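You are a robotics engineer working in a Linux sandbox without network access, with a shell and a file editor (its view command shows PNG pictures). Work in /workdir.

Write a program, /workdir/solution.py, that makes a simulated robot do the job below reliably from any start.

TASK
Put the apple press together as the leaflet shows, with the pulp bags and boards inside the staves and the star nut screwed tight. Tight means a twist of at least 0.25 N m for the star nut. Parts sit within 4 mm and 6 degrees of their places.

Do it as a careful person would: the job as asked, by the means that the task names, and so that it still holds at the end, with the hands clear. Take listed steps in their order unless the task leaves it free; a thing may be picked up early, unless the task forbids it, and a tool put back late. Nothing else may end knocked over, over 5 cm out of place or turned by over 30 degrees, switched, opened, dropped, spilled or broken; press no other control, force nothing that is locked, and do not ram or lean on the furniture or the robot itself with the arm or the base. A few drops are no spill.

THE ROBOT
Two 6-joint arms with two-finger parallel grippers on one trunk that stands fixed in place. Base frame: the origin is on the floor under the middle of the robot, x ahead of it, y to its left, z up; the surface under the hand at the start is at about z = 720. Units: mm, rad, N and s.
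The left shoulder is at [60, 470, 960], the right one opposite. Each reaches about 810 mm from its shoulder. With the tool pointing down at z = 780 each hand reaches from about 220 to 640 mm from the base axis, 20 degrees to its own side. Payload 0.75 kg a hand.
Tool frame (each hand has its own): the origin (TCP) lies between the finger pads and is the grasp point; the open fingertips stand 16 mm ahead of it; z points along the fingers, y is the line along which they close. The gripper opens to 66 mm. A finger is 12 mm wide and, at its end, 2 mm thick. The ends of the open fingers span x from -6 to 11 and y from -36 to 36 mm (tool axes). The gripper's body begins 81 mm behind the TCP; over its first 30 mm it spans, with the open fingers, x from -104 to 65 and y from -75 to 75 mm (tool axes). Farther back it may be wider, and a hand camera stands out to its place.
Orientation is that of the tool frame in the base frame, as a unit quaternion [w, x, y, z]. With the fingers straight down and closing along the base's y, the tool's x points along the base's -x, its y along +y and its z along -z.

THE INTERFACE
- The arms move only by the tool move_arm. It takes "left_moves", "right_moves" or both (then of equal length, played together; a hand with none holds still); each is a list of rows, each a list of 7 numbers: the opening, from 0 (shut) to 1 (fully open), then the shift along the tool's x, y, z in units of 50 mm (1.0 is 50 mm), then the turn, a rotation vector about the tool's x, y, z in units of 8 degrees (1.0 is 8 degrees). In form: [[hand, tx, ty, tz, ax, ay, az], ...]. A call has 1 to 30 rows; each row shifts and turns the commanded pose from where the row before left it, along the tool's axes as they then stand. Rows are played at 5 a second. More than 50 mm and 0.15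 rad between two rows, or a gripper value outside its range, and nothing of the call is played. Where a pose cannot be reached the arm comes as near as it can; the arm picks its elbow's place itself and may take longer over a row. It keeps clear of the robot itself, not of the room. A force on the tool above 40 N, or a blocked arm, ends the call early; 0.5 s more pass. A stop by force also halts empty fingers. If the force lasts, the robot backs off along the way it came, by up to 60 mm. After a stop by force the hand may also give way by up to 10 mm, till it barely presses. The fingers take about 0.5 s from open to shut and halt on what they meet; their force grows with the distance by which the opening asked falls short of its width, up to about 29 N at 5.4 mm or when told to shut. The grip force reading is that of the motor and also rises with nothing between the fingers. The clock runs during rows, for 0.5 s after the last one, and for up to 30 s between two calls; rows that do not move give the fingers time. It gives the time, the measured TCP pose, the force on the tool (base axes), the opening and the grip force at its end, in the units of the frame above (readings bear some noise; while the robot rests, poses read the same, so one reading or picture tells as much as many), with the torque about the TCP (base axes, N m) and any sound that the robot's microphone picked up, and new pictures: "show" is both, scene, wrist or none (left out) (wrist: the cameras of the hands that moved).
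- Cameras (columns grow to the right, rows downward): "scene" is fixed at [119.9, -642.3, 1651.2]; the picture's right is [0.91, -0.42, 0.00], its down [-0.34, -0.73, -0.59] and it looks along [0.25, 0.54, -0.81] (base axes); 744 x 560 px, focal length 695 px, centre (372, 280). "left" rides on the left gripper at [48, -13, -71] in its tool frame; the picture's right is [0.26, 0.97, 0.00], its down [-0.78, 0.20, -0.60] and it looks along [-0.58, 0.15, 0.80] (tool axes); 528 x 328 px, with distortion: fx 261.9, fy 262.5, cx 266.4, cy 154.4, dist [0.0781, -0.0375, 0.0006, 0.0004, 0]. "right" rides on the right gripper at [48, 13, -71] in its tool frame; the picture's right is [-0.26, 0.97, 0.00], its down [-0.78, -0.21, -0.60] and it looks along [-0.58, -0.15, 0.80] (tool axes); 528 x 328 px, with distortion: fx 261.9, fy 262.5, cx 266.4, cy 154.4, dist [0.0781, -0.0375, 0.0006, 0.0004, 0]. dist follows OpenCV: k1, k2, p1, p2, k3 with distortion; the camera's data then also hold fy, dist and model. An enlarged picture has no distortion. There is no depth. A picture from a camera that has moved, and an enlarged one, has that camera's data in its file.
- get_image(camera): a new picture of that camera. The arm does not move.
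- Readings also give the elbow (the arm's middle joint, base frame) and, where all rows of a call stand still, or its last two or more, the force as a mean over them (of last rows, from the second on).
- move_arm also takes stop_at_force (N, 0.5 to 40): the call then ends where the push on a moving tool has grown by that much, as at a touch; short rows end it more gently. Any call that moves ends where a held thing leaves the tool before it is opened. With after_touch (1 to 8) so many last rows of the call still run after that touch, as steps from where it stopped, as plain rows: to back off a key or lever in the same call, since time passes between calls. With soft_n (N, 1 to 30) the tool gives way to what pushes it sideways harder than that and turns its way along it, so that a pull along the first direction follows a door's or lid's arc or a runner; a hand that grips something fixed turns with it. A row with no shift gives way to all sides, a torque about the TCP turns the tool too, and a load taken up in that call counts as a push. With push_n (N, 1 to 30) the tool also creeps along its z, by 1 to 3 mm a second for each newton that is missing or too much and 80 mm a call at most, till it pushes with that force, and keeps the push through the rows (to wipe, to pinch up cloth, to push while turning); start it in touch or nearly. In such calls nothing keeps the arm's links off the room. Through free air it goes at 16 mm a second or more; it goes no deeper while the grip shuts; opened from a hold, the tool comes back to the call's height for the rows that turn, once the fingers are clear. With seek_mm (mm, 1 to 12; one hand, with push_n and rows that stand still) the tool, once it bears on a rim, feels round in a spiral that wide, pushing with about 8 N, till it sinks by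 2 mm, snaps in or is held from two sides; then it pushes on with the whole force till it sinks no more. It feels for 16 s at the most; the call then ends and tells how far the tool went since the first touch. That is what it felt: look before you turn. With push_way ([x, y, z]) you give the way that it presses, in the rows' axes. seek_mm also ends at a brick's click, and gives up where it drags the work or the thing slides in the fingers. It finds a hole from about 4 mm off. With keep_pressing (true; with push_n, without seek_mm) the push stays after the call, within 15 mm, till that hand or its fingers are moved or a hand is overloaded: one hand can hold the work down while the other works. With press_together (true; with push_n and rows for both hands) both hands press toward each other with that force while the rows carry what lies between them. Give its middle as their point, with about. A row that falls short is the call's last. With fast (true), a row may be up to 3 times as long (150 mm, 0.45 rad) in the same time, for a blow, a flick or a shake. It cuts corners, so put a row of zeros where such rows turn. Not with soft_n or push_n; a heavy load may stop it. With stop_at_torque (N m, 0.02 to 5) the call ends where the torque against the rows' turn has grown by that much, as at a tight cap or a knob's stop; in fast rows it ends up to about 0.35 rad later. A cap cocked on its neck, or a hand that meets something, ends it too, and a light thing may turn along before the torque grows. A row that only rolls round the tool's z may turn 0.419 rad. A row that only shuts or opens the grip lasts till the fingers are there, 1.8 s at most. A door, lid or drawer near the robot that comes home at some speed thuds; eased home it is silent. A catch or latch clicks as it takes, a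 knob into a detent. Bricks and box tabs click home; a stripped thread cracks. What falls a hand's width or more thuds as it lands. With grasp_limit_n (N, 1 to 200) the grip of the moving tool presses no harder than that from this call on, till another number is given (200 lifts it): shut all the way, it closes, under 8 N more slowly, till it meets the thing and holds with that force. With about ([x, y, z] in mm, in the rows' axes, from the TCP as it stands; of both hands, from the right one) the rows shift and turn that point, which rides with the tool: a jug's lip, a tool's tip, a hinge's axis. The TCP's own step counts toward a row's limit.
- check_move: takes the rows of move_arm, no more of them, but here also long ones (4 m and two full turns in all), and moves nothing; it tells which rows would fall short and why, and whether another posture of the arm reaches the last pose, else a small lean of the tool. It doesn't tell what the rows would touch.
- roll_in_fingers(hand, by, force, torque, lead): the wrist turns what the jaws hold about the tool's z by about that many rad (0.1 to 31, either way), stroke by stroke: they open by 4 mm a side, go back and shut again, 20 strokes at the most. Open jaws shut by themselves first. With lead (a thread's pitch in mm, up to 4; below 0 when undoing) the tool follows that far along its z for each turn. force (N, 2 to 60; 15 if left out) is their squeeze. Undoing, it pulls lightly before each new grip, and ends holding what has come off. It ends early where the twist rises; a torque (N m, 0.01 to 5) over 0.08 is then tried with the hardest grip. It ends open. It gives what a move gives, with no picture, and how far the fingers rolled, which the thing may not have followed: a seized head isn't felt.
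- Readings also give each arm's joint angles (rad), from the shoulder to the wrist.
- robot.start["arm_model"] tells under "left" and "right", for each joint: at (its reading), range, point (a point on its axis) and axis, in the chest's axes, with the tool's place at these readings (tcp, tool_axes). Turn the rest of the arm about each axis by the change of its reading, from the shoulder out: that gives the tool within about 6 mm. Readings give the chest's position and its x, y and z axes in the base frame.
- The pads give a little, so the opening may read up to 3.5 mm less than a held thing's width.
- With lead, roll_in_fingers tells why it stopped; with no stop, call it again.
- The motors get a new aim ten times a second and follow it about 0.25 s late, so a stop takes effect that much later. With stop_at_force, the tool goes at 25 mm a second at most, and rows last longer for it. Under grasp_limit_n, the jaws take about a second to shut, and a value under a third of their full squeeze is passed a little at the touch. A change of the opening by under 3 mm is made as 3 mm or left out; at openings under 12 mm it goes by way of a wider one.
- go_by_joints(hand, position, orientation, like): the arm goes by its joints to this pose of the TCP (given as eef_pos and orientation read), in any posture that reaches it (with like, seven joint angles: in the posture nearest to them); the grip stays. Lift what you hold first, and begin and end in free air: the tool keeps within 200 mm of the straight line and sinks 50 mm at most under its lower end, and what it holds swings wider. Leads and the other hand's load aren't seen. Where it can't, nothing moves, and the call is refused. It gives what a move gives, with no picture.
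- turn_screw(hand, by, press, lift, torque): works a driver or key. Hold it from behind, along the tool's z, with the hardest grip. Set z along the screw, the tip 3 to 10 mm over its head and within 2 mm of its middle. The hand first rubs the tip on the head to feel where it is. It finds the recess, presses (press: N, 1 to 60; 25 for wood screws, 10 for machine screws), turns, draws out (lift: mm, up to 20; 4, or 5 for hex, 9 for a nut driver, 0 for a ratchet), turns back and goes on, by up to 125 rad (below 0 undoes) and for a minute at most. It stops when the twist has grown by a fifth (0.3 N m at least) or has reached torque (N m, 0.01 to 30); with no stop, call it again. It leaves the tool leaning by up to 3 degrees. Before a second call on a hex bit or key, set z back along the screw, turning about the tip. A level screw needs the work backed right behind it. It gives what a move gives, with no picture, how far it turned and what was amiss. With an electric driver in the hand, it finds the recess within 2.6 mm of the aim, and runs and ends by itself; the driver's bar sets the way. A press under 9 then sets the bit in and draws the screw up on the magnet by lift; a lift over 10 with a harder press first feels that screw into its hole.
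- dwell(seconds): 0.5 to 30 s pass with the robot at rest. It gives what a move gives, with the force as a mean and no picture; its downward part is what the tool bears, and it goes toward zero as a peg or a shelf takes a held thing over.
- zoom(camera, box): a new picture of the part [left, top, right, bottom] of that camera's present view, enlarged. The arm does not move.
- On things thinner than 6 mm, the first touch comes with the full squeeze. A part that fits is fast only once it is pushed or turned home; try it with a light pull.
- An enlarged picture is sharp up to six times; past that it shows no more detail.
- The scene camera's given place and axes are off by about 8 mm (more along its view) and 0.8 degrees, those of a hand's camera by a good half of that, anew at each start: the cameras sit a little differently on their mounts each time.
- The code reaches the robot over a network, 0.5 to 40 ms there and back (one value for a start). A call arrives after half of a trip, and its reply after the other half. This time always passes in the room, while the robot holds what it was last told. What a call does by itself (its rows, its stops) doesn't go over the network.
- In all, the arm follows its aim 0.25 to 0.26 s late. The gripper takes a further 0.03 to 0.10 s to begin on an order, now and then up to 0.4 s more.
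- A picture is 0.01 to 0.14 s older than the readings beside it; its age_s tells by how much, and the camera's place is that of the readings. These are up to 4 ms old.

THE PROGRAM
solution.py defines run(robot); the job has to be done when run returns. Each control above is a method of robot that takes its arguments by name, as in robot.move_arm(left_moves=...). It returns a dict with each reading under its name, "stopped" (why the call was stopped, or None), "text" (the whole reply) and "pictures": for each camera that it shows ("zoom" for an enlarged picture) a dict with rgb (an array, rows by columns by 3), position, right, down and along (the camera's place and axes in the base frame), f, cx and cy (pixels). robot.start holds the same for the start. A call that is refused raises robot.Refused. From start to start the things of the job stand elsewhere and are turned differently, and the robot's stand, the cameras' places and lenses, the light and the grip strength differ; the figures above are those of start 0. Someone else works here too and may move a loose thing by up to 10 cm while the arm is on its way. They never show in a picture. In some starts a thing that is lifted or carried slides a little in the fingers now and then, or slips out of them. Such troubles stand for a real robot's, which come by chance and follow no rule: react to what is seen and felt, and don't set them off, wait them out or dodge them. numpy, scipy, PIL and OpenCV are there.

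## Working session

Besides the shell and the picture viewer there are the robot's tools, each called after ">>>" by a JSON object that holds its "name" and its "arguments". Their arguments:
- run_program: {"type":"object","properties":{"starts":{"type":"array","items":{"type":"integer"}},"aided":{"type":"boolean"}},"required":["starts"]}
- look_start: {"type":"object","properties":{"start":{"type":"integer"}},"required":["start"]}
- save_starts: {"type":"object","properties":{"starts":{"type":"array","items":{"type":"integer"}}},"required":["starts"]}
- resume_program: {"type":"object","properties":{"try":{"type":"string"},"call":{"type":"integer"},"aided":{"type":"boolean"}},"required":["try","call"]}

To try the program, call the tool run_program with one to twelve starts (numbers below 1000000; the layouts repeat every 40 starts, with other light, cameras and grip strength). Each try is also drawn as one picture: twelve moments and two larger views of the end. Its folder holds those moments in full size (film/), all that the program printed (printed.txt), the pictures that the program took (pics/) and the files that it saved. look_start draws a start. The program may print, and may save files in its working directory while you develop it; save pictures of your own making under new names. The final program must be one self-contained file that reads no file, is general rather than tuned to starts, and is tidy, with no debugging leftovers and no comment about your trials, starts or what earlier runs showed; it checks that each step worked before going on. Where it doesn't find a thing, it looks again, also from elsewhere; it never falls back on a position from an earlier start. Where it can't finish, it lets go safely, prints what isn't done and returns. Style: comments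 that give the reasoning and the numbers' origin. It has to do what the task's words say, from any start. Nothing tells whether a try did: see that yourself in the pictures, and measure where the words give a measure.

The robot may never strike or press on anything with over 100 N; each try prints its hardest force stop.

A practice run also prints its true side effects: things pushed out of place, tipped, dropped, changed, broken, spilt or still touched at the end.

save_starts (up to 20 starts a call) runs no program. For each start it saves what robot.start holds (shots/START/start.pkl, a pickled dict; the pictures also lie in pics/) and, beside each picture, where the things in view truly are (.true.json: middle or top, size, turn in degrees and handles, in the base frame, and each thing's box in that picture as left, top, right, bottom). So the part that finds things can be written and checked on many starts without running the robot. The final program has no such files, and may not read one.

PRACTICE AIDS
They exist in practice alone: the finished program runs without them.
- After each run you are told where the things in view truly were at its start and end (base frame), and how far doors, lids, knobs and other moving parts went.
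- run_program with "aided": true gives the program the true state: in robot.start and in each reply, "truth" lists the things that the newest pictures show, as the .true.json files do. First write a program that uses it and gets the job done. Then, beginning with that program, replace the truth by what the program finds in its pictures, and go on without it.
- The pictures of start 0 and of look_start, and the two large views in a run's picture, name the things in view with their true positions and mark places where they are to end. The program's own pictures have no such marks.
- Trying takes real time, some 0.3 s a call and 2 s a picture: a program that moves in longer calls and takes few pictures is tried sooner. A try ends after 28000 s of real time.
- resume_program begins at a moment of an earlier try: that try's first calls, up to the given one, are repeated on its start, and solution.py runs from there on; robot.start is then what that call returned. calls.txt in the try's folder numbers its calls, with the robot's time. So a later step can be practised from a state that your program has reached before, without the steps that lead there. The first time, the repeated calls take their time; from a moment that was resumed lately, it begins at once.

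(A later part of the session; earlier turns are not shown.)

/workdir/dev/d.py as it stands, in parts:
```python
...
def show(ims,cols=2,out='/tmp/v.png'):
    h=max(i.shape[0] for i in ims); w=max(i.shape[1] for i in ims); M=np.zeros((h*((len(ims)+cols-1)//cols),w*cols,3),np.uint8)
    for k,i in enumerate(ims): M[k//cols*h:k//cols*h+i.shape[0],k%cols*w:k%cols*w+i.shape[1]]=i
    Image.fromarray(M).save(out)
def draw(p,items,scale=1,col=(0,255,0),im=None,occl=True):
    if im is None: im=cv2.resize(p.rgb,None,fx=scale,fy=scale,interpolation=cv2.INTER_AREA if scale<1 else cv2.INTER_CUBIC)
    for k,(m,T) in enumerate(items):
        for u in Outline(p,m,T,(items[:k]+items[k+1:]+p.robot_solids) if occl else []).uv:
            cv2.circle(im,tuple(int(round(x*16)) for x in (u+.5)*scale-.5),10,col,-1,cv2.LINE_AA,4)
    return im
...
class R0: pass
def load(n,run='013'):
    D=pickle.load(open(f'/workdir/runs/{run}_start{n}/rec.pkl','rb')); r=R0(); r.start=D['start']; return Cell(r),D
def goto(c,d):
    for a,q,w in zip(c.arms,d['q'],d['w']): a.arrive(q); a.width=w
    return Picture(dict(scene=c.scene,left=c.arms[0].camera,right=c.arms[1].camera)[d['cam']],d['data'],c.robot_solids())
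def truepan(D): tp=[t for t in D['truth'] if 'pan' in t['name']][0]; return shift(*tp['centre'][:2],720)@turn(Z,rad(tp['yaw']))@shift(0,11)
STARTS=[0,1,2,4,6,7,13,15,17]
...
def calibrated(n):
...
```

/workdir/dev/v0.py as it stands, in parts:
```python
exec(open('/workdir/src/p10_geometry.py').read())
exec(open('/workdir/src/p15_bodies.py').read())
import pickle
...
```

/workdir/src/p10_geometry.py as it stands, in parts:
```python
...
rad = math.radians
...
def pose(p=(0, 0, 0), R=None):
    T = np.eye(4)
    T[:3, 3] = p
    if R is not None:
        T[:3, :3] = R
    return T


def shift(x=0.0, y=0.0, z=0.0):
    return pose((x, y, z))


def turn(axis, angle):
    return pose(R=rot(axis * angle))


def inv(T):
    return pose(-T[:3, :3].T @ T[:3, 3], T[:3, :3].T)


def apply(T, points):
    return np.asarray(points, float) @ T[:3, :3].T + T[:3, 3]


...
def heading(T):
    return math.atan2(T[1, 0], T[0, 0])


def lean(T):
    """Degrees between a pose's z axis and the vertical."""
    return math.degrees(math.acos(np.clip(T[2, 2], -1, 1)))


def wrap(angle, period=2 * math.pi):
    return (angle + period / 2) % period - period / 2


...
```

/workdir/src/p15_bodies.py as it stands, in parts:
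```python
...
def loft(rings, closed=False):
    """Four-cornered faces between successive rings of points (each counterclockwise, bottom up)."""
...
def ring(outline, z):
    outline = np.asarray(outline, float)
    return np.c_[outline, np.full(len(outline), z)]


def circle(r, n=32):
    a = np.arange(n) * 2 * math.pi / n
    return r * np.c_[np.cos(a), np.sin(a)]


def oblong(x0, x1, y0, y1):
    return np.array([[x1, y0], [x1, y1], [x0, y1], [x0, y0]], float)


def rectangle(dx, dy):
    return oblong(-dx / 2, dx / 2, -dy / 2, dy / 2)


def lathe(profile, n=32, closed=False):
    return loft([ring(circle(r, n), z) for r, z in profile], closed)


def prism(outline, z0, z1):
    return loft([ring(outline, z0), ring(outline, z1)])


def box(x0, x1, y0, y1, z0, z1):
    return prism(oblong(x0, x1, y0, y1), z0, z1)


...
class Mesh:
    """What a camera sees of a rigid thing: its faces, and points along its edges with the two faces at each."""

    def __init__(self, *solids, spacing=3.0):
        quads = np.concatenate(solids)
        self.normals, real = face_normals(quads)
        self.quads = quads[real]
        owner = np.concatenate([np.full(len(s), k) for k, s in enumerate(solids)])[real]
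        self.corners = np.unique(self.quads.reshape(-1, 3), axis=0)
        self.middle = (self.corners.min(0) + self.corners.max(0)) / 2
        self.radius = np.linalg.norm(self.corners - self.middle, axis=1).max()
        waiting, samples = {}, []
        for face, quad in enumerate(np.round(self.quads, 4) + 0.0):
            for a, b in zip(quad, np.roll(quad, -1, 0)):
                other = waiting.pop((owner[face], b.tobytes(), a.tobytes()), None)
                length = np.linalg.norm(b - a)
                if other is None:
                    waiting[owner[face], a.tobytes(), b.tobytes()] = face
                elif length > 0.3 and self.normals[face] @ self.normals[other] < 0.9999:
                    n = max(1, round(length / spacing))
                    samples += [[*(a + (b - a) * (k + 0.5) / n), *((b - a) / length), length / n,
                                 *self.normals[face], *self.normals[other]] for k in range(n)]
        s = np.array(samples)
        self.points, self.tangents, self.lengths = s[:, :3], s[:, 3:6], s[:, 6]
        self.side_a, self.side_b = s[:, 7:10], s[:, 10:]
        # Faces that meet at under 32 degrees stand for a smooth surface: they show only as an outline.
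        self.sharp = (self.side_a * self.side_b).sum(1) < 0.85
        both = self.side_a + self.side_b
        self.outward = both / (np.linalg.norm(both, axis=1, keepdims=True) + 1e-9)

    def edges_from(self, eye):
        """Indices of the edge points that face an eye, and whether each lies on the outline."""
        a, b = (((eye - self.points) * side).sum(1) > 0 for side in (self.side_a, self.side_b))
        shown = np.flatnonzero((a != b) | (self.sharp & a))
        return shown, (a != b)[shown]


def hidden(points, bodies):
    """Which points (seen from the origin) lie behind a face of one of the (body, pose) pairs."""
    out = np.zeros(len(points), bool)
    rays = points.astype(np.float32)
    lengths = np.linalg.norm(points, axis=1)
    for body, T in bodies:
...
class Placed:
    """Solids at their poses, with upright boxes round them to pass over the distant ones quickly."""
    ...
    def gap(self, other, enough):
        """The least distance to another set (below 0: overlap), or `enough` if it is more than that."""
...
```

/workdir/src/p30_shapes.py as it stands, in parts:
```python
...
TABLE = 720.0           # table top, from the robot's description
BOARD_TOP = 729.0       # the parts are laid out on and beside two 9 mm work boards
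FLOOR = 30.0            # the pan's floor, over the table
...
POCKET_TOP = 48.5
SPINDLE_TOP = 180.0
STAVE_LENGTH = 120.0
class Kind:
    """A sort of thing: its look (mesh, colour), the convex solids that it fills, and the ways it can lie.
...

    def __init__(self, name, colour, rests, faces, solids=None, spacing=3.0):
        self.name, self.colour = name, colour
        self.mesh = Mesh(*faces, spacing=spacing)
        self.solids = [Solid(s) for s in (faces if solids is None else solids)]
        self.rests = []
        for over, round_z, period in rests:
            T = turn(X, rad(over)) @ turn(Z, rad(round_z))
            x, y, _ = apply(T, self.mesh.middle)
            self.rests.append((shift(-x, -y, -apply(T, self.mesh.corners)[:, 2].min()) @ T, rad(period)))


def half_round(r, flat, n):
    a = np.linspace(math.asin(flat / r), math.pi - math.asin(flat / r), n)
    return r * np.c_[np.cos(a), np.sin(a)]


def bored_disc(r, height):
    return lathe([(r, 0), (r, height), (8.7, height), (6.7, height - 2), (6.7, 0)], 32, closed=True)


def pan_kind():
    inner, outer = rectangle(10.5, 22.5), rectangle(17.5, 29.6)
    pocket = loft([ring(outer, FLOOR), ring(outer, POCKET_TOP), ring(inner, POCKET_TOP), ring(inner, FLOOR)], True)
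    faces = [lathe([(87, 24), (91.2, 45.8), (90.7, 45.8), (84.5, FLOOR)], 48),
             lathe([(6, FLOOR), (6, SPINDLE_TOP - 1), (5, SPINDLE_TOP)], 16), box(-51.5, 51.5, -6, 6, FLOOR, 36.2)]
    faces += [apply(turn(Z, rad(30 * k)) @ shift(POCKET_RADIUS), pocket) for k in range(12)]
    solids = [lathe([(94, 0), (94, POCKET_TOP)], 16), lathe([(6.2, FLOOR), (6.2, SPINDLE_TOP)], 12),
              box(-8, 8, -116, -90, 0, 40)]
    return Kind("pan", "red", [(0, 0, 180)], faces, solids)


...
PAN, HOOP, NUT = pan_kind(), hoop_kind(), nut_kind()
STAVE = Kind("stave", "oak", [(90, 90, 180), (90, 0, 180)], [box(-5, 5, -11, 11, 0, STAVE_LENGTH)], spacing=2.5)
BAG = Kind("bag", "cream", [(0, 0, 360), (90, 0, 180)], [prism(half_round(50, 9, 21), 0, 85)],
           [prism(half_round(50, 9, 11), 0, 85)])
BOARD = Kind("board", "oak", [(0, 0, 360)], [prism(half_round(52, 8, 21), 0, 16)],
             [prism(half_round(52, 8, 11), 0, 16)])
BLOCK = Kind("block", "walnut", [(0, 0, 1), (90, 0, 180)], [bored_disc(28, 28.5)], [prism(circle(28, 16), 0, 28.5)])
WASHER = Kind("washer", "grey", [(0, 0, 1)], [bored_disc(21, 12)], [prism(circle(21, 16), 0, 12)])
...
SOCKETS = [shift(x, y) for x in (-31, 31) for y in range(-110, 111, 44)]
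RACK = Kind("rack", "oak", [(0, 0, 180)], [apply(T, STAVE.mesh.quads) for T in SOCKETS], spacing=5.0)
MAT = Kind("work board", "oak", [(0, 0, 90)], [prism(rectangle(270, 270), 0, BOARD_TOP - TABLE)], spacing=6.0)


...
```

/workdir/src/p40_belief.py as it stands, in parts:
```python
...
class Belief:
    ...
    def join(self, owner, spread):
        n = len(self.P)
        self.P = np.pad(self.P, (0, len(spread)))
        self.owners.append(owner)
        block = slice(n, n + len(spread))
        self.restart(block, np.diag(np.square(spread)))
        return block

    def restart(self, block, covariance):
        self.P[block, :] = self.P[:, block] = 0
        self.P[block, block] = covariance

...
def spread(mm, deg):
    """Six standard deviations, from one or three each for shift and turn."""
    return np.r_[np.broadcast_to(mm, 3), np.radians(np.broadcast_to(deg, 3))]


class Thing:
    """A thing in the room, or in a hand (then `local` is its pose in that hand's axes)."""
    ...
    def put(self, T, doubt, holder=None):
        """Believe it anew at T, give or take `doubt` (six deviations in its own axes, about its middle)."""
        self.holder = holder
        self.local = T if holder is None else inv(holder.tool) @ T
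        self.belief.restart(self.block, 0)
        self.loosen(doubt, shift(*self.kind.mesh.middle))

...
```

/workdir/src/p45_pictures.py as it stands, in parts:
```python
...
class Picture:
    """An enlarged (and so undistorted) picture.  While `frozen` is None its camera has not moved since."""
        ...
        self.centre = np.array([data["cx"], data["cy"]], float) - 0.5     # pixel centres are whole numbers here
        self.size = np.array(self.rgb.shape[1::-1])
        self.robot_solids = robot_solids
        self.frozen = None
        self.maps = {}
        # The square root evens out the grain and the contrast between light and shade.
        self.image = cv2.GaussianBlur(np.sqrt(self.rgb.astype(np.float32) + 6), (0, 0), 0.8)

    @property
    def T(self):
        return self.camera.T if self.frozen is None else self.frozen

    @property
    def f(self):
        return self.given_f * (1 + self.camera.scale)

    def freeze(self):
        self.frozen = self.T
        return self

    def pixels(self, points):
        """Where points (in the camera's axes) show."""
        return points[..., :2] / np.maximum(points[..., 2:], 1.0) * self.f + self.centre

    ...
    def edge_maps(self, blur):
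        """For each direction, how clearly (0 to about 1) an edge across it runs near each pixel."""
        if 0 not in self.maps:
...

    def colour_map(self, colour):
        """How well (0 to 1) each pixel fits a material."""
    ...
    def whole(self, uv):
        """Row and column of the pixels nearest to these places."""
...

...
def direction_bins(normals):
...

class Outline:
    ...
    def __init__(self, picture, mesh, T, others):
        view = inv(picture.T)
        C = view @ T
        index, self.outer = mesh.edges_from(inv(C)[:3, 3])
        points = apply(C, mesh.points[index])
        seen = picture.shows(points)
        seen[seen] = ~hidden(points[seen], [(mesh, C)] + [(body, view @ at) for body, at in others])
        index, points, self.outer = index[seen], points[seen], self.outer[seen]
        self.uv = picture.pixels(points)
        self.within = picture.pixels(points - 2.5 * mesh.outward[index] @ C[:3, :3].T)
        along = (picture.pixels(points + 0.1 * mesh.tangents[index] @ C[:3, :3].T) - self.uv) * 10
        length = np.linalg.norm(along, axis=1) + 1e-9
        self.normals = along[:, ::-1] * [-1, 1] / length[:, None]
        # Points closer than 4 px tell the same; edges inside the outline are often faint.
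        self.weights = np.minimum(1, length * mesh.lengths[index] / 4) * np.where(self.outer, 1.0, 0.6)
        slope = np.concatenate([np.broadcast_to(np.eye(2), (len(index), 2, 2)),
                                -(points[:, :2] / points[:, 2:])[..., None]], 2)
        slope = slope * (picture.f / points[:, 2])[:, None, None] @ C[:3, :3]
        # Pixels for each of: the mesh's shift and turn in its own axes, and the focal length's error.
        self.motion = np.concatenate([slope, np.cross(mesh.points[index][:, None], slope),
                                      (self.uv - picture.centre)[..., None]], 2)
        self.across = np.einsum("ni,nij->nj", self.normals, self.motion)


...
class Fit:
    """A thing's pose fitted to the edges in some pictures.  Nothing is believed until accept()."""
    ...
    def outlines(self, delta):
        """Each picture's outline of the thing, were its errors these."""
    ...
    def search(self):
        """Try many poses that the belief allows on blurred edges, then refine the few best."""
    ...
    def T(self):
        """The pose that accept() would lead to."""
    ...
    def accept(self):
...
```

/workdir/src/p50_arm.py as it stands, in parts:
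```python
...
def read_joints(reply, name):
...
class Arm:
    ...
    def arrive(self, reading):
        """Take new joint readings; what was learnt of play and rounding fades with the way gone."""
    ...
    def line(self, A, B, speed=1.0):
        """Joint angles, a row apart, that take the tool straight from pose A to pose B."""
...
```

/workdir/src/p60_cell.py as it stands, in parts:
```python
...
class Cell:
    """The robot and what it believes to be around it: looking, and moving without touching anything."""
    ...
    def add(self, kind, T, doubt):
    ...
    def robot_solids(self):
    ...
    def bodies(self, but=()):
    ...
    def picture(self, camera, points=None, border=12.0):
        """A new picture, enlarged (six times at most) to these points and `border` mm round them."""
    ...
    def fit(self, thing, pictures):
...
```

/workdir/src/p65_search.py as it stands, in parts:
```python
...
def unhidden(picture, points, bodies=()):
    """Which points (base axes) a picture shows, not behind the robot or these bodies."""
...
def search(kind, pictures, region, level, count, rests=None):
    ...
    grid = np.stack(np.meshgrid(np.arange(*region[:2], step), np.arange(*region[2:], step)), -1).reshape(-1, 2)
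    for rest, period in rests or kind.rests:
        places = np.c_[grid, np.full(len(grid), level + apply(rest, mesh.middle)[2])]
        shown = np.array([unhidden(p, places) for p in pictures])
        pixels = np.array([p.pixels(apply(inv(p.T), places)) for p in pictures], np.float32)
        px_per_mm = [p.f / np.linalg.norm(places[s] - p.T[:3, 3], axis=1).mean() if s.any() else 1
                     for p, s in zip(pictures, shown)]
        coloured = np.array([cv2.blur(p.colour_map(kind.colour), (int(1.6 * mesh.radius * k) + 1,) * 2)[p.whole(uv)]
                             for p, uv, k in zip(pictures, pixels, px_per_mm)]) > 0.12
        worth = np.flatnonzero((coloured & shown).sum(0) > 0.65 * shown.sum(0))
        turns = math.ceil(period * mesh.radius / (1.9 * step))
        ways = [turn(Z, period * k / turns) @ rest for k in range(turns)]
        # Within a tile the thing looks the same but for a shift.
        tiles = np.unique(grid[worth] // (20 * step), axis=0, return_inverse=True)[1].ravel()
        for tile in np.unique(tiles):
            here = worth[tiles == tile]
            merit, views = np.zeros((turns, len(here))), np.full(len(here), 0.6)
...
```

```bash
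cd /workdir; python - <<'E'
s=open('src/p15_bodies.py').read()
s=s.replace('''    """What a camera sees of a rigid thing: its faces, and points along its edges with the two faces at each."""

    def __init__(self, *solids, spacing=3.0):''','''    """What a camera sees of a rigid thing: its faces, and points along its edges with the two faces at each.

    Its sharp edges are in truth rounded off with the radius `rounding`.
    """

    def __init__(self, *solids, spacing=3.0, rounding=0.0):''')
s=s.replace('''        self.outward = both / (np.linalg.norm(both, axis=1, keepdims=True) + 1e-9)
''','''        self.outward = both / (np.linalg.norm(both, axis=1, keepdims=True) + 1e-9)
        self.rounding = rounding * self.sharp[:, None]
        self.cores = self.points - self.rounding * both / np.maximum((both ** 2).sum(1, keepdims=True) / 2, 0.5)
''')
s=s.replace('''        return shown, (a != b)[shown]
''','''        return shown, (a != b)[shown]

    def rounded(self, index, outer, eye):
        """Where those edge points seem to be: an outline runs where the view grazes the rounding."""
        grazing = np.cross(self.tangents[index], self.points[index] - eye)
        grazing *= (np.sign((grazing * self.outward[index]).sum(1)) / (np.linalg.norm(grazing, axis=1) + 1e-9))[:, None]
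        return self.cores[index] + self.rounding[index] * np.where(outer[:, None], grazing, self.outward[index])
''')
open('src/p15_bodies.py','w').write(s)
s=open('src/p45_pictures.py').read()
s=s.replace('''        index, points, self.outer = index[seen], points[seen], self.outer[seen]
        self.uv = picture.pixels(points)
''','''        index, self.outer = index[seen], self.outer[seen]
        points = apply(C, mesh.rounded(index, self.outer, inv(C)[:3, 3]))
        self.uv = picture.pixels(points)
''')
open('src/p45_pictures.py','w').write(s)
s=open('src/p30_shapes.py').read()
s=s.replace("solids=None, spacing=3.0):","solids=None, spacing=3.0, rounding=0.0):").replace("Mesh(*faces, spacing=spacing)","Mesh(*faces, spacing=spacing, rounding=rounding)")
open('src/p30_shapes.py','w').write(s)
E
cat >> dev/d.py <<'E'
def closeups():
    A=pickle.load(open('/workdir/runs/009_start0/cal.pkl','rb')); r=R0(); r.start=A['start']; c=Cell(r); P=shift(453,-40,720)@turn(Z,rad(-90)); out={}
    def go(d):
        for a in c.arms: a.arrive(read_joints(d['read'],a.name)); a.width=d['read'][a.name+'_width']
        return Picture(c.arms[d['side']=='right'].camera,d['pic'],c.robot_solids())
    pan=c.add(PAN,P,spread((.4,.4,.3),(.03,.03,.4)))
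    for it in range(2):
        for d in A['D']:
            if d['what']=='pan':
                f=c.fit(pan,[go(d)])
                if f.score>.4: f.accept()
        if it==0:
            for o in c.arms+[a.camera for a in c.arms]: c.belief.restart(o.block,np.diag(o.doubt**2))
    for d in A['D']: out.setdefault(d['what'],[]).append(go(d).freeze())
    return c,out
E
cat > /tmp/sh.py <<'E'
exec(open('/workdir/dev/d.py').read())
c,PP=closeups()
def test(name,kind,T,tag,n=1):
    th=Thing(c.belief,kind,T,spread(1,1)); th.put(T,spread((4,4,3),(1,1,3 if name not in('block','washer') else .01)))
    f=Fit(th,PP[name],[]); T=f.T; th.put(T,spread((2,2,2),(1,1,1 if name not in('block','washer') else .01))); f=Fit(th,PP[name],[]); T=f.T
    print(name,tag,'score %.3f surprise %.1f'%(f.score,f.surprise),T[:3,3],'lean %.1f'%lean(T)); return T
for r in (0,2,4,6):
    test('bag',Kind('b','cream',[],[prism(half_round(50,9,21),0,85)],rounding=r),shift(299,-243,729)@turn(Z,rad(-90)),r)
for r in (0,1,2,3):
    test('board',Kind('b','oak',[],[prism(half_round(52,8,21),0,16)],rounding=r),shift(490.5,-243,729)@turn(Z,rad(-90)),r)
for r in (0,.7,1.4,2):
    test('rack',Kind('b','oak',[],[apply(T, STAVE.mesh.quads) for T in SOCKETS],rounding=r,spacing=4),shift(364,230,729),r)
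for r,h in ((28,28.5),(27.5,28),(27,28),(27.5,27)):
    test('block',Kind('b','walnut',[],[bored_disc(r,h)]),shift(414,-178,729),(r,h))
for r,h in ((21,12),(20.5,12),(20,12),(20.5,11)):
    test('washer',Kind('b','grey',[],[bored_disc(r,h)]),shift(294,-139,720),(r,h))
test('hoop',HOOP,shift(513,311,729)@turn(Z,rad(115)),0)
E
python /tmp/sh.py
```

```text
bag 0 score 0.755 surprise 5.1 [ 301.28 -242.36  721.78] lean 1.0
bag 2 score 0.779 surprise 3.9 [ 299.62 -242.31  724.77] lean 0.3
bag 4 score 0.779 surprise 3.2 [ 298.94 -242.74  728.25] lean 0.3
bag 6 score 0.752 surprise 4.3 [ 298.41 -243.22  731.03] lean 0.2
board 0 score 0.812 surprise 3.1 [ 492.76 -242.81  724.54] lean 0.7
board 1 score 0.818 surprise 2.3 [ 492.08 -243.26  726.24] lean 0.9
board 2 score 0.818 surprise 2.7 [ 491.36 -243.7   728.06] lean 1.2
board 3 score 0.813 surprise 3.7 [ 490.76 -244.02  729.61] lean 1.6
rack 0 score 0.763 surprise 3.0 [363.85 230.39 726.67] lean 0.3
rack 0.7 score 0.786 surprise 3.0 [363.78 230.18 727.18] lean 0.3
rack 1.4 score 0.796 surprise 3.0 [363.74 230.03 727.64] lean 0.3
rack 2 score 0.798 surprise 3.1 [363.63 229.97 728.17] lean 0.2
block (28, 28.5) score 0.824 surprise 2.3 [ 414.86 -195.    727.38] lean 0.4
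block (27.5, 28) score 0.821 surprise 5.3 [ 414.13 -195.65  732.32] lean 0.4
block (27, 28) score 0.774 surprise 8.6 [ 413.88 -196.41  735.97] lean 0.8
block (27.5, 27) score 0.823 surprise 6.3 [ 413.91 -195.74  734.07] lean 0.2
washer (21, 12) score 0.721 surprise 1.9 [ 297.15 -149.97  718.8 ] lean 1.0
washer (20.5, 12) score 0.677 surprise 4.3 [ 296.62 -151.4   724.12] lean 1.3
washer (20, 12) score 0.585 surprise 6.1 [ 296.36 -152.4   726.99] lean 2.0
washer (20.5, 11) score 0.659 surprise 4.4 [ 296.54 -151.74  725.33] lean 0.5
hoop 0 score 0.791 surprise 3.9 [513.9  310.63 729.08] lean 0.5
```

```bash
cd /workdir; python - <<'E'
s=open('src/p30_shapes.py').read()
s=s.replace("0, STAVE_LENGTH)], spacing=2.5)","0, STAVE_LENGTH)], spacing=2.5, rounding=1.5)")
s=s.replace("[prism(half_round(50, 9, 11), 0, 85)])","[prism(half_round(50, 9, 11), 0, 85)], rounding=4.0)")
s=s.replace("[prism(half_round(52, 8, 11), 0, 16)])","[prism(half_round(52, 8, 11), 0, 16)], rounding=2.0)")
s=s.replace("for T in SOCKETS], spacing=5.0)","for T in SOCKETS], spacing=5.0, rounding=1.5)")
open('src/p30_shapes.py','w').write(s)
E
cat > /tmp/rect.py <<'E'
exec(open('/workdir/dev/d.py').read())
ims=[]
for n in (0,1,4,15):
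    c,D,pics=calibrated(n); K=c.things[1].T; K=shift(*K[:3,3])@turn(Z,wrap(heading(K),math.pi))
    xs=np.arange(-120,300,.8); ys=np.arange(-180,180,.8); G=np.stack(np.meshgrid(xs,ys),-1); G=apply(K,np.concatenate([G,0*G[...,:1]],2).reshape(-1,3))
    st=[]
    for p in pics:
        if p.tag in('side','scenez','first'):
            P=apply(inv(p.T),G); uv=p.pixels(P).reshape(len(ys),len(xs),2).astype(np.float32); im=cv2.remap(p.rgb,uv,None,cv2.INTER_LINEAR).astype(float)
            ok=unhidden(p,G).reshape(len(ys),-1); im[~ok]=np.nan; st.append(im)
    im=np.nan_to_num(np.nanmedian(st,0)).astype(np.uint8)
    for x in range(-100,300,50): cv2.line(im,(int((x+120)/.8),0),(int((x+120)/.8),999),(0,255,0),1)
    for y in range(-150,180,50): cv2.line(im,(0,int((y+180)/.8)),(999,int((y+180)/.8)),(0,255,0),1)
    ims.append(im)
show(ims,2)
E
python /tmp/rect.py 2>/dev/null
```

```text
(no output)
```

View /tmp/v.png

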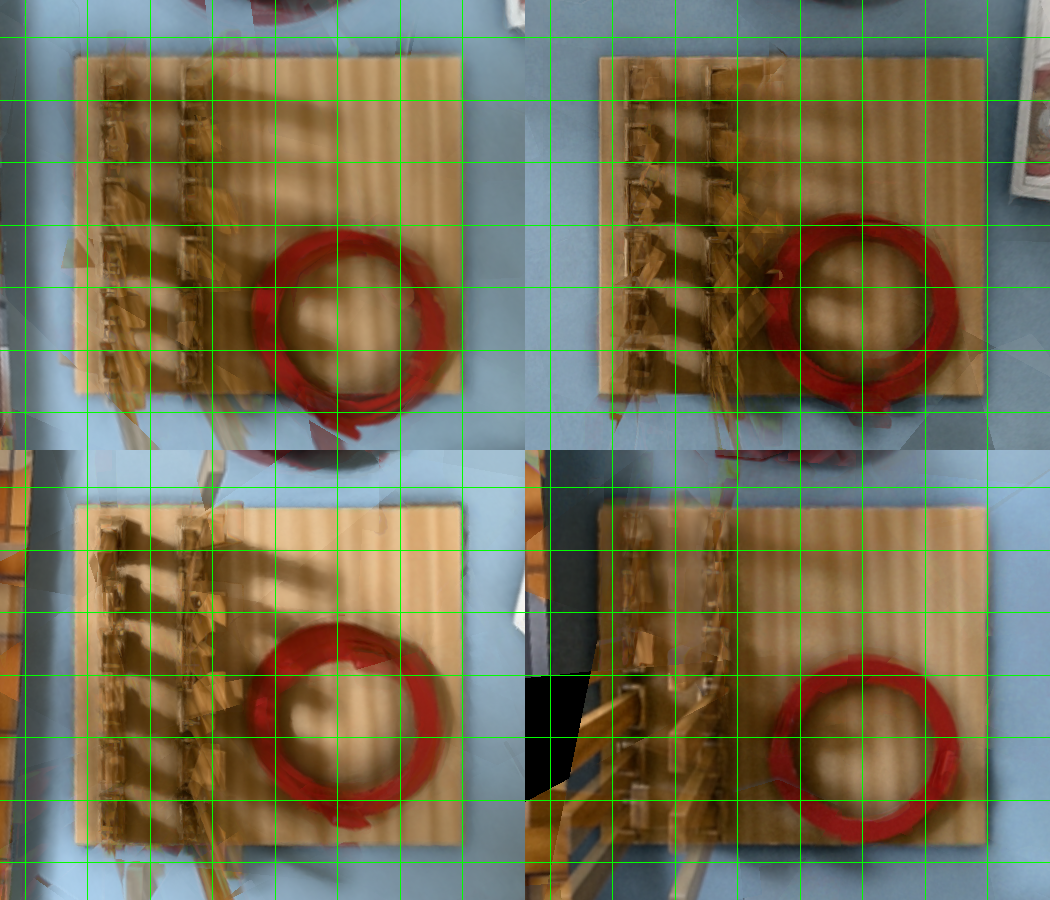

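```bash
cd /workdir; python - <<'E'
s=open('src/p30_shapes.py').read()
s=s.replace('''             lathe([(6, FLOOR), (6, SPINDLE_TOP - 1), (5, SPINDLE_TOP)], 16), box(-51.5, 51.5, -6, 6, FLOOR, 36.2)]''','''             lathe([(6, FLOOR), (6, SPINDLE_TOP - 1), (5, SPINDLE_TOP)], 16)]''')
s=s.replace('''def pan_kind():
    inner, outer = rectangle(10.5, 22.5), rectangle(17.5, 29.6)
    pocket = loft([ring(outer, FLOOR), ring(outer, POCKET_TOP), ring(inner, POCKET_TOP), ring(inner, FLOOR)], True)
''','''def fence(inner, outer, z0, z1):
    return loft([ring(outer, z0), ring(outer, z1), ring(inner, z1), ring(inner, z0)], closed=True)


def pan_kind():
    """Its rib lies along x and its spout points along -y; what is drawn of it looks the same every 30 degrees."""
    pocket = fence(rectangle(10.5, 22.5), rectangle(17.5, 29.6), FLOOR, POCKET_TOP)
''')
s=s.replace('''Kind("pan", "red", [(0, 0, 180)]''','''Kind("pan", "red", [(0, 0, 30)]''')
s=s.replace('''MAT = Kind("work board", "oak", [(0, 0, 90)], [prism(rectangle(270, 270), 0, BOARD_TOP - TABLE)], spacing=6.0)
''','''TRAY = Kind("rack's board", "oak", [], [box(-60, 250, -135, 135, TABLE - BOARD_TOP, 0)]
            + [apply(T, fence(rectangle(13, 26), rectangle(19, 32), 0, 10)) for T in SOCKETS],
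            [box(-60, 250, -135, 135, TABLE - BOARD_TOP, 0), box(-41, -21, -127, 127, 0, 11),
             box(21, 41, -127, 127, 0, 11)], spacing=6.0)
MAT = Kind("work board", "oak", [(0, 0, 90)], [prism(rectangle(270, 270), 0, BOARD_TOP - TABLE)], spacing=6.0)
# An A3 card that leans back by 30 degrees on a foot.
LEAFLET = Kind("leaflet", "white", [(0, 0, 360)],
               [loft([ring(oblong(x - 2, x + 2, -211, 211), z) for x, z in ((0, 0), (147, 257))])],
               [loft([ring(oblong(-4, 195, -214, 214), 0), ring(oblong(143, 153, -214, 214), 260)])], spacing=10.0)
''')
open('src/p30_shapes.py','w').write(s)
s=open('src/p45_pictures.py').read()
s=s.replace('''    @property
    def T(self):
        """The pose that accept() would lead to."""''','''    def likeness(self):
        """For each picture that shows the fitted outline, how surely that is the thing: clear edges, its colour."""
        out = []
        for p, o in zip(self.pictures, self.outlines(self.delta)):
            if o.weights.sum() > 8:
                edges = np.minimum(p.edge_maps(1)[(direction_bins(o.normals), *p.whole(o.uv))] / 0.5, 1)
                colour = p.colour_map(self.thing.kind.colour)[p.whole(o.within)]
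                out.append((np.average(edges, weights=o.weights), np.average(colour, weights=o.weights)))
        return np.array(out).reshape(-1, 2)

    @property
    def T(self):
        """The pose that accept() would lead to."""''')
open('src/p45_pictures.py','w').write(s)
s=open('src/p65_search.py').read()
s=s.replace("px_per_mm)]) > 0.12","px_per_mm)]) > 0.16")
open('src/p65_search.py','w').write(s)
E
cat > /tmp/pan.py <<'E'
exec(open('/workdir/dev/d.py').read())
for n in STARTS:
    c,D=load(n); t0=time.time(); pics=[goto(c,d) for d in D['rec'][:2]]; P=truepan(D)
    C=search(PAN,pics[1:],(230,660,-330,260),TABLE,4); th=c.add(PAN,P,spread(1,1)); out=[]
    for T in C:
        th.put(T,spread((10,10,.3),(.03,.03,8))); f=Fit(th,pics[1:],[]); out.append('%.0f,%.0f,%.0f s%.2f %s'%(*(f.T-P)[:2,3],math.degrees(wrap(heading(f.T)-heading(P),rad(30))),f.score,f.likeness().mean(0)))
    print(n,out,round(time.time()-t0,1))
E
python /tmp/pan.py
```

```text
0 ['1,24,1 s0.82 [0.58 0.78]', '-1,139,-1 s0.71 [0.35 0.91]', '-59,-11,1 s0.80 [0.58 0.78]', '87,36,-1 s0.74 [0.42 0.87]'] 0.5
1 ['-8,-57,-13 s0.82 [0.72 0.42]'] 0.2
2 ['6,21,-0 s0.83 [0.57 0.88]', '-59,48,1 s0.81 [0.57 0.88]', '-6,97,1 s0.78 [0.48 0.9 ]', '-5,-49,0 s0.82 [0.57 0.87]'] 0.4
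4 ['59,326,-7 s0.60 [0.36 0.52]', '22,324,-3 s0.60 [0.37 0.52]', '-0,287,6 s0.61 [0.38 0.53]', '18,233,3 s0.59 [0.36 0.54]'] 0.3
6 ['-11,14,2 s0.81 [0.59 0.86]', '-44,8,3 s0.80 [0.6  0.86]', '26,0,-1 s0.81 [0.6  0.85]', '7,117,2 s0.72 [0.42 0.93]'] 0.4
7 ['-50,-91,1 s0.79 [0.6  0.93]', '-13,-74,-4 s0.80 [0.65 0.9 ]', '-66,110,-1 s0.78 [0.51 0.  ]', '3,-101,-2 s0.81 [0.65 0.9 ]'] 0.3
13 ['30,3,-1 s0.81 [0.63 0.96]', '-17,-41,0 s0.81 [0.62 0.94]', '36,-38,-2 s0.81 [0.63 0.95]', '24,-66,3 s0.78 [0.59 0.94]'] 0.4
15 ['1,-13,2 s0.81 [0.6  0.89]', '-0,-45,4 s0.80 [0.57 0.9 ]', '-1,24,3 s0.81 [0.6  0.88]', '30,32,2 s0.81 [0.6  0.88]'] 0.4
17 ['-2,-6,1 s0.82 [0.58 0.79]', '-14,17,-0 s0.81 [0.58 0.8 ]', '2,-74,-1 s0.81 [0.57 0.79]', '-77,-99,-9 s0.73 [0.45 0.76]'] 0.4
```

```bash
cd /workdir; cat > /tmp/pan.py <<'E'
exec(open('/workdir/dev/d.py').read())
ims=[]
for n in (1,4,7,13):
    c,D=load(n); t0=time.time(); pics=[goto(c,d) for d in D['rec'][:2]]; P=truepan(D)
    C=search(PAN,pics[1:],(230,660,-330,260),TABLE,4); print([(T-P)[:2,3] for T in C])
    im=draw(pics[1],[(PAN.mesh,P)]); im=draw(pics[1],[(PAN.mesh,C[0])],im=im,col=(255,255,0)); ims.append(im)
show(ims)
E
python /tmp/pan.py
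```

```text
[array([-17.19, -62.01])]
[array([ 62.92, 331.56]), array([ 20.86, 326.89]), array([ -7.18, 280.15]), array([ 11.51, 214.71])]
[array([ -54.98, -104.83]), array([-12.92, -86.14]), array([-64.33, 110.16]), array([   5.78, -118.85])]
[array([30.99,  0.29]), array([-25.09, -51.12]), array([ 35.67, -46.44]), array([ 21.64, -79.16])]
```

View /tmp/v.png

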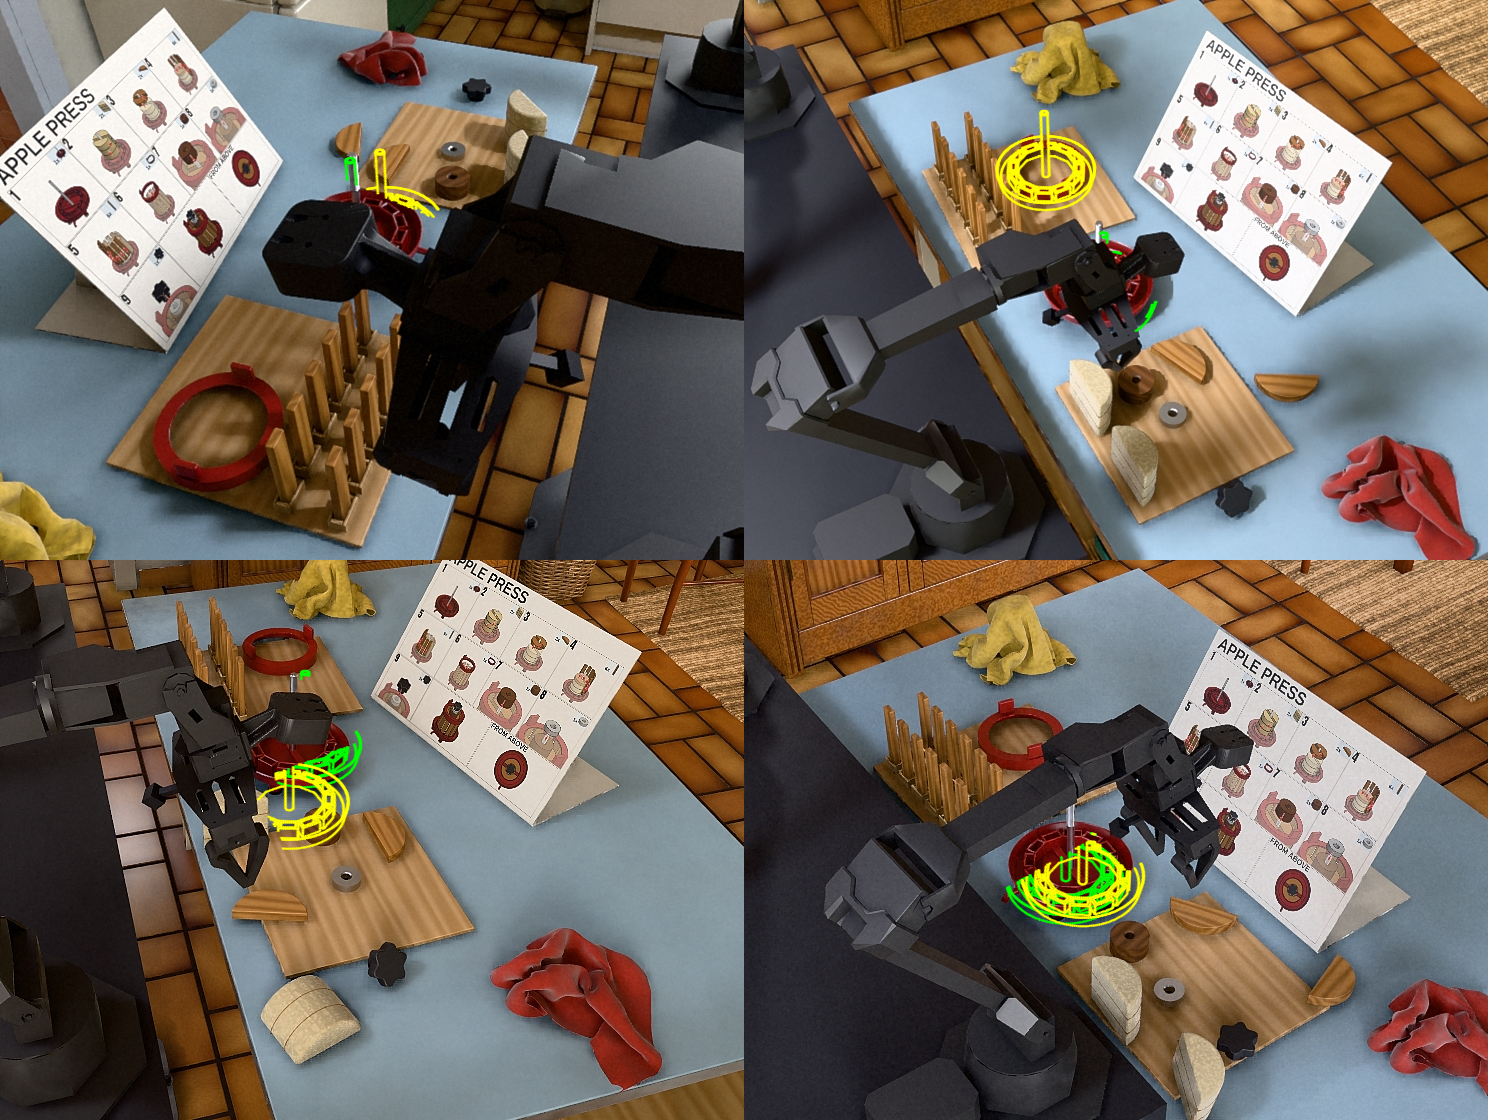

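```bash
cd /workdir; cat > /tmp/pan.py <<'E'
exec(open('/workdir/dev/d.py').read())
for n in STARTS:
  c,D=load(n); P=truepan(D)
  for d in D['rec']:
    if d['tag']!='first': continue
    t0=time.time(); pics=[goto(c,d)]
    C=search(PAN,pics,(200,700,-380,320),TABLE,4); th=c.add(PAN,P,spread(1,1)); out=[]; c.things=[]
    for T in C:
        th.put(T,spread((6,6,.3),(.03,.03,8))); f=Fit(th,pics,[]); out.append('%.0f,%.0f,%.0f s%.2f %s'%(*(f.T-P)[:2,3],math.degrees(wrap(heading(f.T)-heading(P),rad(30))),f.score,f.likeness().mean(0)))
    print(n,out,round(time.time()-t0,1))
E
python /tmp/pan.py
```

```text
0 ['10,-7,1 s0.80 [0.61 0.79]', '7,-47,10 s0.70 [0.39 0.88]', '11,33,-9 s0.75 [0.47 0.78]', '45,49,-9 s0.75 [0.48 0.8 ]'] 0.5
0 ['10,6,-1 s0.82 [0.62 0.81]', '25,38,1 s0.75 [0.39 0.89]', '22,-51,-4 s0.79 [0.57 0.83]', '111,-4,-7 s0.72 [0.35 0.92]'] 0.5
1 ['2,-12,-0 s0.81 [0.57 0.8 ]', '26,24,4 s0.80 [0.57 0.79]', '-13,-93,-11 s0.71 [0.36 0.92]', '28,-78,13 s0.68 [0.3  0.94]'] 0.5
1 ['31,-4,-4 s0.80 [0.59 0.87]', '18,84,8 s0.70 [0.33 0.97]', '48,-94,-9 s0.78 [0.57 0.85]', '38,191,3 s0.63 [0.24 0.98]'] 0.5
2 ['18,-10,0 s0.78 [0.59 0.84]', '21,-72,-3 s0.65 [0.31 0.94]', '24,22,4 s0.76 [0.56 0.85]', '55,-68,-12 s0.65 [0.3  0.89]'] 0.5
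2 ['8,44,-5 s0.70 [0.41 0.86]', '21,9,-2 s0.78 [0.56 0.83]', '32,118,14 s0.65 [0.31 0.91]', '121,47,-15 s0.68 [0.36 0.86]'] 0.6
4 ['6,-13,0 s0.82 [0.62 0.88]', '79,290,-14 s0.47 [0.26 0.49]', '37,44,2 s0.79 [0.59 0.86]', '63,-39,0 s0.76 [0.46 0.94]'] 0.5
4 ['15,4,0 s0.84 [0.62 0.87]', '67,305,-0 s0.54 [0.3  0.49]', '19,37,3 s0.83 [0.62 0.89]', '-21,-50,2 s0.80 [0.56 0.87]'] 0.4
6 ['27,8,5 s0.77 [0.57 0.81]', '21,-50,-4 s0.64 [0.31 0.96]', '31,42,9 s0.74 [0.55 0.84]', '-60,-24,-5 s0.75 [0.57 0.82]'] 0.4
6 ['-2,4,1 s0.79 [0.56 0.79]', '-11,35,5 s0.79 [0.54 0.82]', '-5,151,8 s0.64 [0.26 0.9 ]', '-86,-25,8 s0.74 [0.5  0.72]'] 0.4
7 ['-6,-5,-2 s0.82 [0.6  0.81]', '9,21,3 s0.82 [0.6  0.81]', '-25,15,-10 s0.77 [0.5  0.84]', '75,-6,-1 s0.67 [0.31 0.91]'] 0.4
7 ['11,12,-0 s0.79 [0.54 0.83]', '-20,24,2 s0.78 [0.55 0.83]', '76,25,12 s0.67 [0.35 0.89]', '23,115,3 s0.67 [0.3  0.87]'] 0.5
13 ['26,4,2 s0.78 [0.56 0.87]', '137,323,4 s0.46 [0.3  0.43]', '50,49,12 s0.73 [0.47 0.88]', '-2,45,-2 s0.77 [0.53 0.86]'] 0.4
13 ['10,7,1 s0.78 [0.62 0.81]', '13,44,2 s0.76 [0.59 0.86]', '146,367,15 s0.54 [0.36 0.49]', '83,267,-3 s0.48 [0.27 0.42]'] 0.4
15 ['-18,-20,-2 s0.80 [0.64 0.83]', '-4,-64,5 s0.67 [0.37 0.89]', '7,29,2 s0.79 [0.63 0.83]', '18,301,5 s0.48 [0.27 0.62]'] 0.5
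15 ['13,-7,4 s0.75 [0.57 0.78]', '9,27,2 s0.79 [0.61 0.78]', '-23,29,4 s0.79 [0.61 0.76]', '19,-58,2 s0.75 [0.55 0.77]'] 0.5
17 ['20,0,2 s0.79 [0.6  0.85]', '-13,1,-0 s0.80 [0.62 0.85]', '-33,-70,-10 s0.66 [0.33 0.93]', '32,-78,-5 s0.69 [0.36 0.91]'] 0.5
17 ['-18,11,5 s0.81 [0.6  0.86]', '-57,-64,8 s0.79 [0.57 0.84]', '-10,-63,2 s0.80 [0.58 0.84]', '21,-75,-8 s0.74 [0.48 0.84]'] 0.5
```

```bash
cd /workdir; cat > src/p72_survey.py <<'E'


# ------------------------------------------------------------------ survey

WORK_AREA = (170, 760, -720, 660)       # x from, to, y from, to: the table as far as either arm reaches
# Over the rim and the spindle's top; a camera that has these in view sees the whole pan.
PAN_POINTS = np.r_[ring(circle(92, 8), 46), [[0, 0, SPINDLE_TOP]]]
# Least likeness of a real part.  Parts come to 0.5 to 0.8; grain, shadows and other things stay under 0.42.
LIKE_ENOUGH = 0.42


def likeness(fit):
    """One figure, 0 to 1, for how surely a fit shows its thing."""
    each = fit.likeness()
    if not len(each):
        return 0.0
    edges, colour = each.mean(0)
    return edges * min(1.0, 0.4 + 1.5 * colour) - 0.002 * fit.surprise ** 2


class Survey(Cell):
    """Finding the pan, calibrating on it, and finding everything else."""

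    def __init__(self, robot):
        super().__init__(robot)
        self.pan = None
        self.probe = Thing(self.belief, PAN, np.eye(4), spread(1, 1))      # stands in for candidates

    def weigh(self, kind, T, doubt, pictures, but=()):
        """Fit a candidate: its likeness and its pose."""
        self.probe.kind = kind
        self.probe.put(T, doubt)
        fit = Fit(self.probe, pictures, self.bodies(but))
        return likeness(fit), fit.T

    def locate(self, kind, pictures, region=WORK_AREA, count=1, level=(TABLE + BOARD_TOP) / 2, but=()):
        """Up to `count` things of a kind in frozen pictures, as (likeness, pose), the surest first."""
        middle, weighed = kind.mesh.middle, []
        for T in search(kind, pictures, region, level, 3 + 3 * count):
            centre = apply(T, middle)
            near = [p for p in pictures if unhidden(p, centre[None], self.bodies(but))[0]]
            near = sorted(near, key=lambda p: np.linalg.norm(p.T[:3, 3] - centre) / p.f)[:4]
            if near:
                flat = kind in (RACK, MAT, LEAFLET)
                doubt = spread((6, 6, 0.5), (0.1, 0.1, 2)) if flat else spread(4, 4)
                weighed.append(self.weigh(kind, T, doubt, near, but))
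        taken = [s for t in self.things if t not in but and t.kind not in (MAT, TRAY) for s in t.solids()]
        found = []
        for value, T in sorted(weighed, key=lambda w: -w[0]):
            solids = [(s, T) for s in kind.solids]
            if len(found) < count and (kind is MAT or Placed(solids).gap(Placed(taken), 0) > -5):
                found.append((value, T))
                taken += solids
        return found
E
cat > /tmp/loc.py <<'E'
exec(open('/workdir/dev/d.py').read())
Cell=Survey
for n in [int(a) for a in sys.argv[1:]]:
    c,D,pics=calibrated(n); c.pan=c.things[0]; K=c.things.pop().T; pics=[p for p in pics if p.tag in('side','first','scenez')]; lay=[]
    for kind,cnt in ((LEAFLET,1),(RACK,1),(MAT,1),(HOOP,1),(BAG,2),(BOARD,2),(BLOCK,1),(NUT,1),(WASHER,1)):
        t0=time.time(); reg=(520,950,-350,300) if kind is LEAFLET else WORK_AREA
        F=c.locate(kind,pics,reg,cnt+1,{LEAFLET:TABLE,MAT:TABLE,RACK:BOARD_TOP}.get(kind,724.5))
        print(n,kind.name,' | '.join('%.2f (%.0f,%.0f,%.1f) l%.0f'%(v,*T[:3,3],lean(T)) for v,T in F),'%.1fs'%(time.time()-t0))
        for v,T in F[:cnt]:
            if kind is RACK:
                T=shift(*T[:3,3])@turn(Z,wrap(heading(T),math.pi)); c.add(TRAY,T,spread(1,1))
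            c.add(kind,T,spread(1,1))
    show([draw(p,c.bodies(),1) for p in pics[:1]+pics[-4:]+pics[2:3]],3,f'/tmp/loc{n}.png')
E
export OMP_NUM_THREADS=1; python /tmp/loc.py 0 4 7 > /tmp/o0 2>&1 & python /tmp/loc.py 1 2 15 > /tmp/o1 2>&1; wait; cat /tmp/o0 /tmp/o1
```

```text
0 leaflet 0.79 (669,-128,720.0) l0 4.0s
0 rack 0.63 (364,230,728.9) l0 | 0.47 (241,634,729.0) l0 8.7s
0 work board 0.40 (524,-310,719.8) l0 | 0.38 (427,-311,719.6) l0 3.1s
0 hoop 0.76 (514,311,729.2) l1 | 0.23 (639,-567,726.9) l5 3.7s
0 bag 0.78 (299,-242,725.9) l1 | 0.76 (289,-407,724.3) l2 | 0.74 (468,-353,717.9) l91 14.6s
0 board 0.88 (607,-418,724.6) l3 | 0.77 (493,-243,726.9) l3 | 0.49 (476,620,718.2) l7 8.4s
0 block 0.79 (415,-194,725.7) l1 | 0.78 (184,645,752.3) l89 2.0s
0 nut 0.75 (444,-435,725.8) l2 | 0.44 (196,607,749.7) l92 1.7s
0 washer 0.74 (297,-149,722.0) l1 0.2s
4 leaflet 0.89 (683,-120,720.2) l0 3.5s
4 rack 0.65 (348,137,728.9) l0 | 0.29 (529,642,729.0) l0 11.7s
4 work board 0.57 (437,663,720.1) l0 | 0.54 (358,663,720.1) l0 4.2s
4 hoop 0.68 (499,157,730.2) l0 | 0.23 (637,-645,717.6) l8 3.4s
4 bag 0.85 (299,-345,726.1) l1 | 0.78 (299,-479,726.9) l0 | 0.59 (427,47,714.4) l91 13.3s
4 board 0.90 (632,-420,720.9) l0 | 0.77 (484,-335,726.3) l4 | 0.46 (341,517,726.4) l2 11.9s
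4 block 0.61 (402,-342,724.5) l2 | 0.42 (194,260,752.1) l89 2.9s
4 nut 0.60 (428,-561,735.2) l55 | 0.35 (175,591,723.0) l1 2.7s
4 washer 0.84 (428,-413,725.1) l2 0.4s
7 leaflet 0.81 (752,43,720.0) l0 | 0.16 (731,-263,720.0) l0 3.8s
7 rack 0.67 (403,374,728.8) l0 | 0.60 (212,645,729.0) l0 20.0s
7 work board 0.54 (483,-213,719.6) l0 | 0.48 (380,-217,719.9) l0 7.5s
7 hoop 0.77 (556,408,727.9) l1 | 0.26 (685,-443,719.2) l5 4.6s
7 bag 0.83 (352,-385,710.8) l90 | 0.76 (352,-113,725.6) l2 | 0.70 (526,-299,708.6) l88 9.1s
7 board 0.83 (356,-264,727.2) l0 | 0.62 (545,-144,725.2) l3 | 0.52 (300,-18,727.3) l3 14.4s
7 block 0.75 (481,-106,726.1) l1 | 0.64 (212,621,752.7) l89 2.1s
7 nut 0.60 (474,-367,731.8) l55 | 0.30 (189,635,749.2) l91 2.3s
7 washer 0.76 (484,-214,725.9) l1 0.3s
1 leaflet 0.80 (736,43,720.0) l0 1.5s
1 rack 0.69 (428,283,728.9) l0 | 0.15 (431,652,729.0) l0 13.0s
1 work board 0.43 (388,-530,720.1) l0 | 0.39 (477,-261,719.4) l0 5.3s
1 hoop 0.83 (569,348,729.0) l1 | 0.34 (693,-557,716.3) l6 3.7s
1 bag 0.91 (324,-215,726.9) l0 | 0.82 (355,-339,725.6) l1 | 0.61 (236,-698,714.9) l90 8.7s
1 board 0.89 (632,-247,721.5) l1 | 0.62 (677,206,723.6) l0 | 0.59 (300,-17,722.8) l5 12.1s
1 block 0.70 (450,-166,725.8) l1 | 0.59 (175,-535,750.1) l92 2.6s
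1 nut 0.68 (492,-458,720.2) l2 | 0.32 (271,185,748.5) l89 1.7s
1 washer 0.77 (477,-261,725.7) l1 | 0.33 (194,-318,725.0) l1 0.4s
2 leaflet 0.79 (655,99,720.0) l0 3.7s
2 rack 0.64 (303,330,728.9) l0 | 0.25 (353,317,729.2) l0 12.6s
2 work board 0.69 (377,-209,719.4) l0 | 0.62 (282,-210,719.7) l0 4.8s
2 hoop 0.72 (461,404,729.2) l0 | 0.24 (579,-427,723.2) l9 3.6s
2 bag 0.82 (245,-144,727.4) l2 | 0.68 (214,-304,720.0) l8 | 0.39 (577,-655,720.2) l2 4.9s
2 board 0.79 (515,-308,724.7) l7 | 0.70 (486,-218,723.3) l3 | 0.55 (515,-123,725.6) l3 10.8s
2 block 0.69 (371,-103,726.2) l0 | 0.44 (283,-612,753.6) l91 1.6s
2 nut 0.79 (369,-243,725.2) l1 | 0.22 (169,-120,747.6) l96 2.9s
2 washer 0.70 (444,-82,724.4) l1 0.5s
15 leaflet 0.91 (620,-94,720.4) l0 5.2s
15 rack 0.64 (292,229,728.9) l0 | 0.51 (214,-206,729.0) l0 7.6s
15 work board 0.60 (374,-309,720.0) l0 | 0.36 (327,-310,720.0) l0 2.5s
15 hoop 0.73 (439,292,728.5) l1 | 0.35 (573,-533,728.2) l8 4.8s
15 bag 0.86 (248,-379,726.0) l2 | 0.62 (342,-396,715.2) l89 | 0.56 (314,-224,711.4) l85 13.2s
15 board 0.78 (516,-402,724.9) l2 | 0.75 (452,-189,725.2) l1 | 0.52 (344,-228,721.0) l2 7.7s
15 block 0.74 (272,-269,726.9) l1 | 0.73 (413,635,754.1) l94 2.1s
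15 nut 0.72 (372,-493,720.1) l3 | 0.48 (192,209,749.2) l90 1.9s
15 washer 0.79 (395,-301,727.5) l1 0.5s
```

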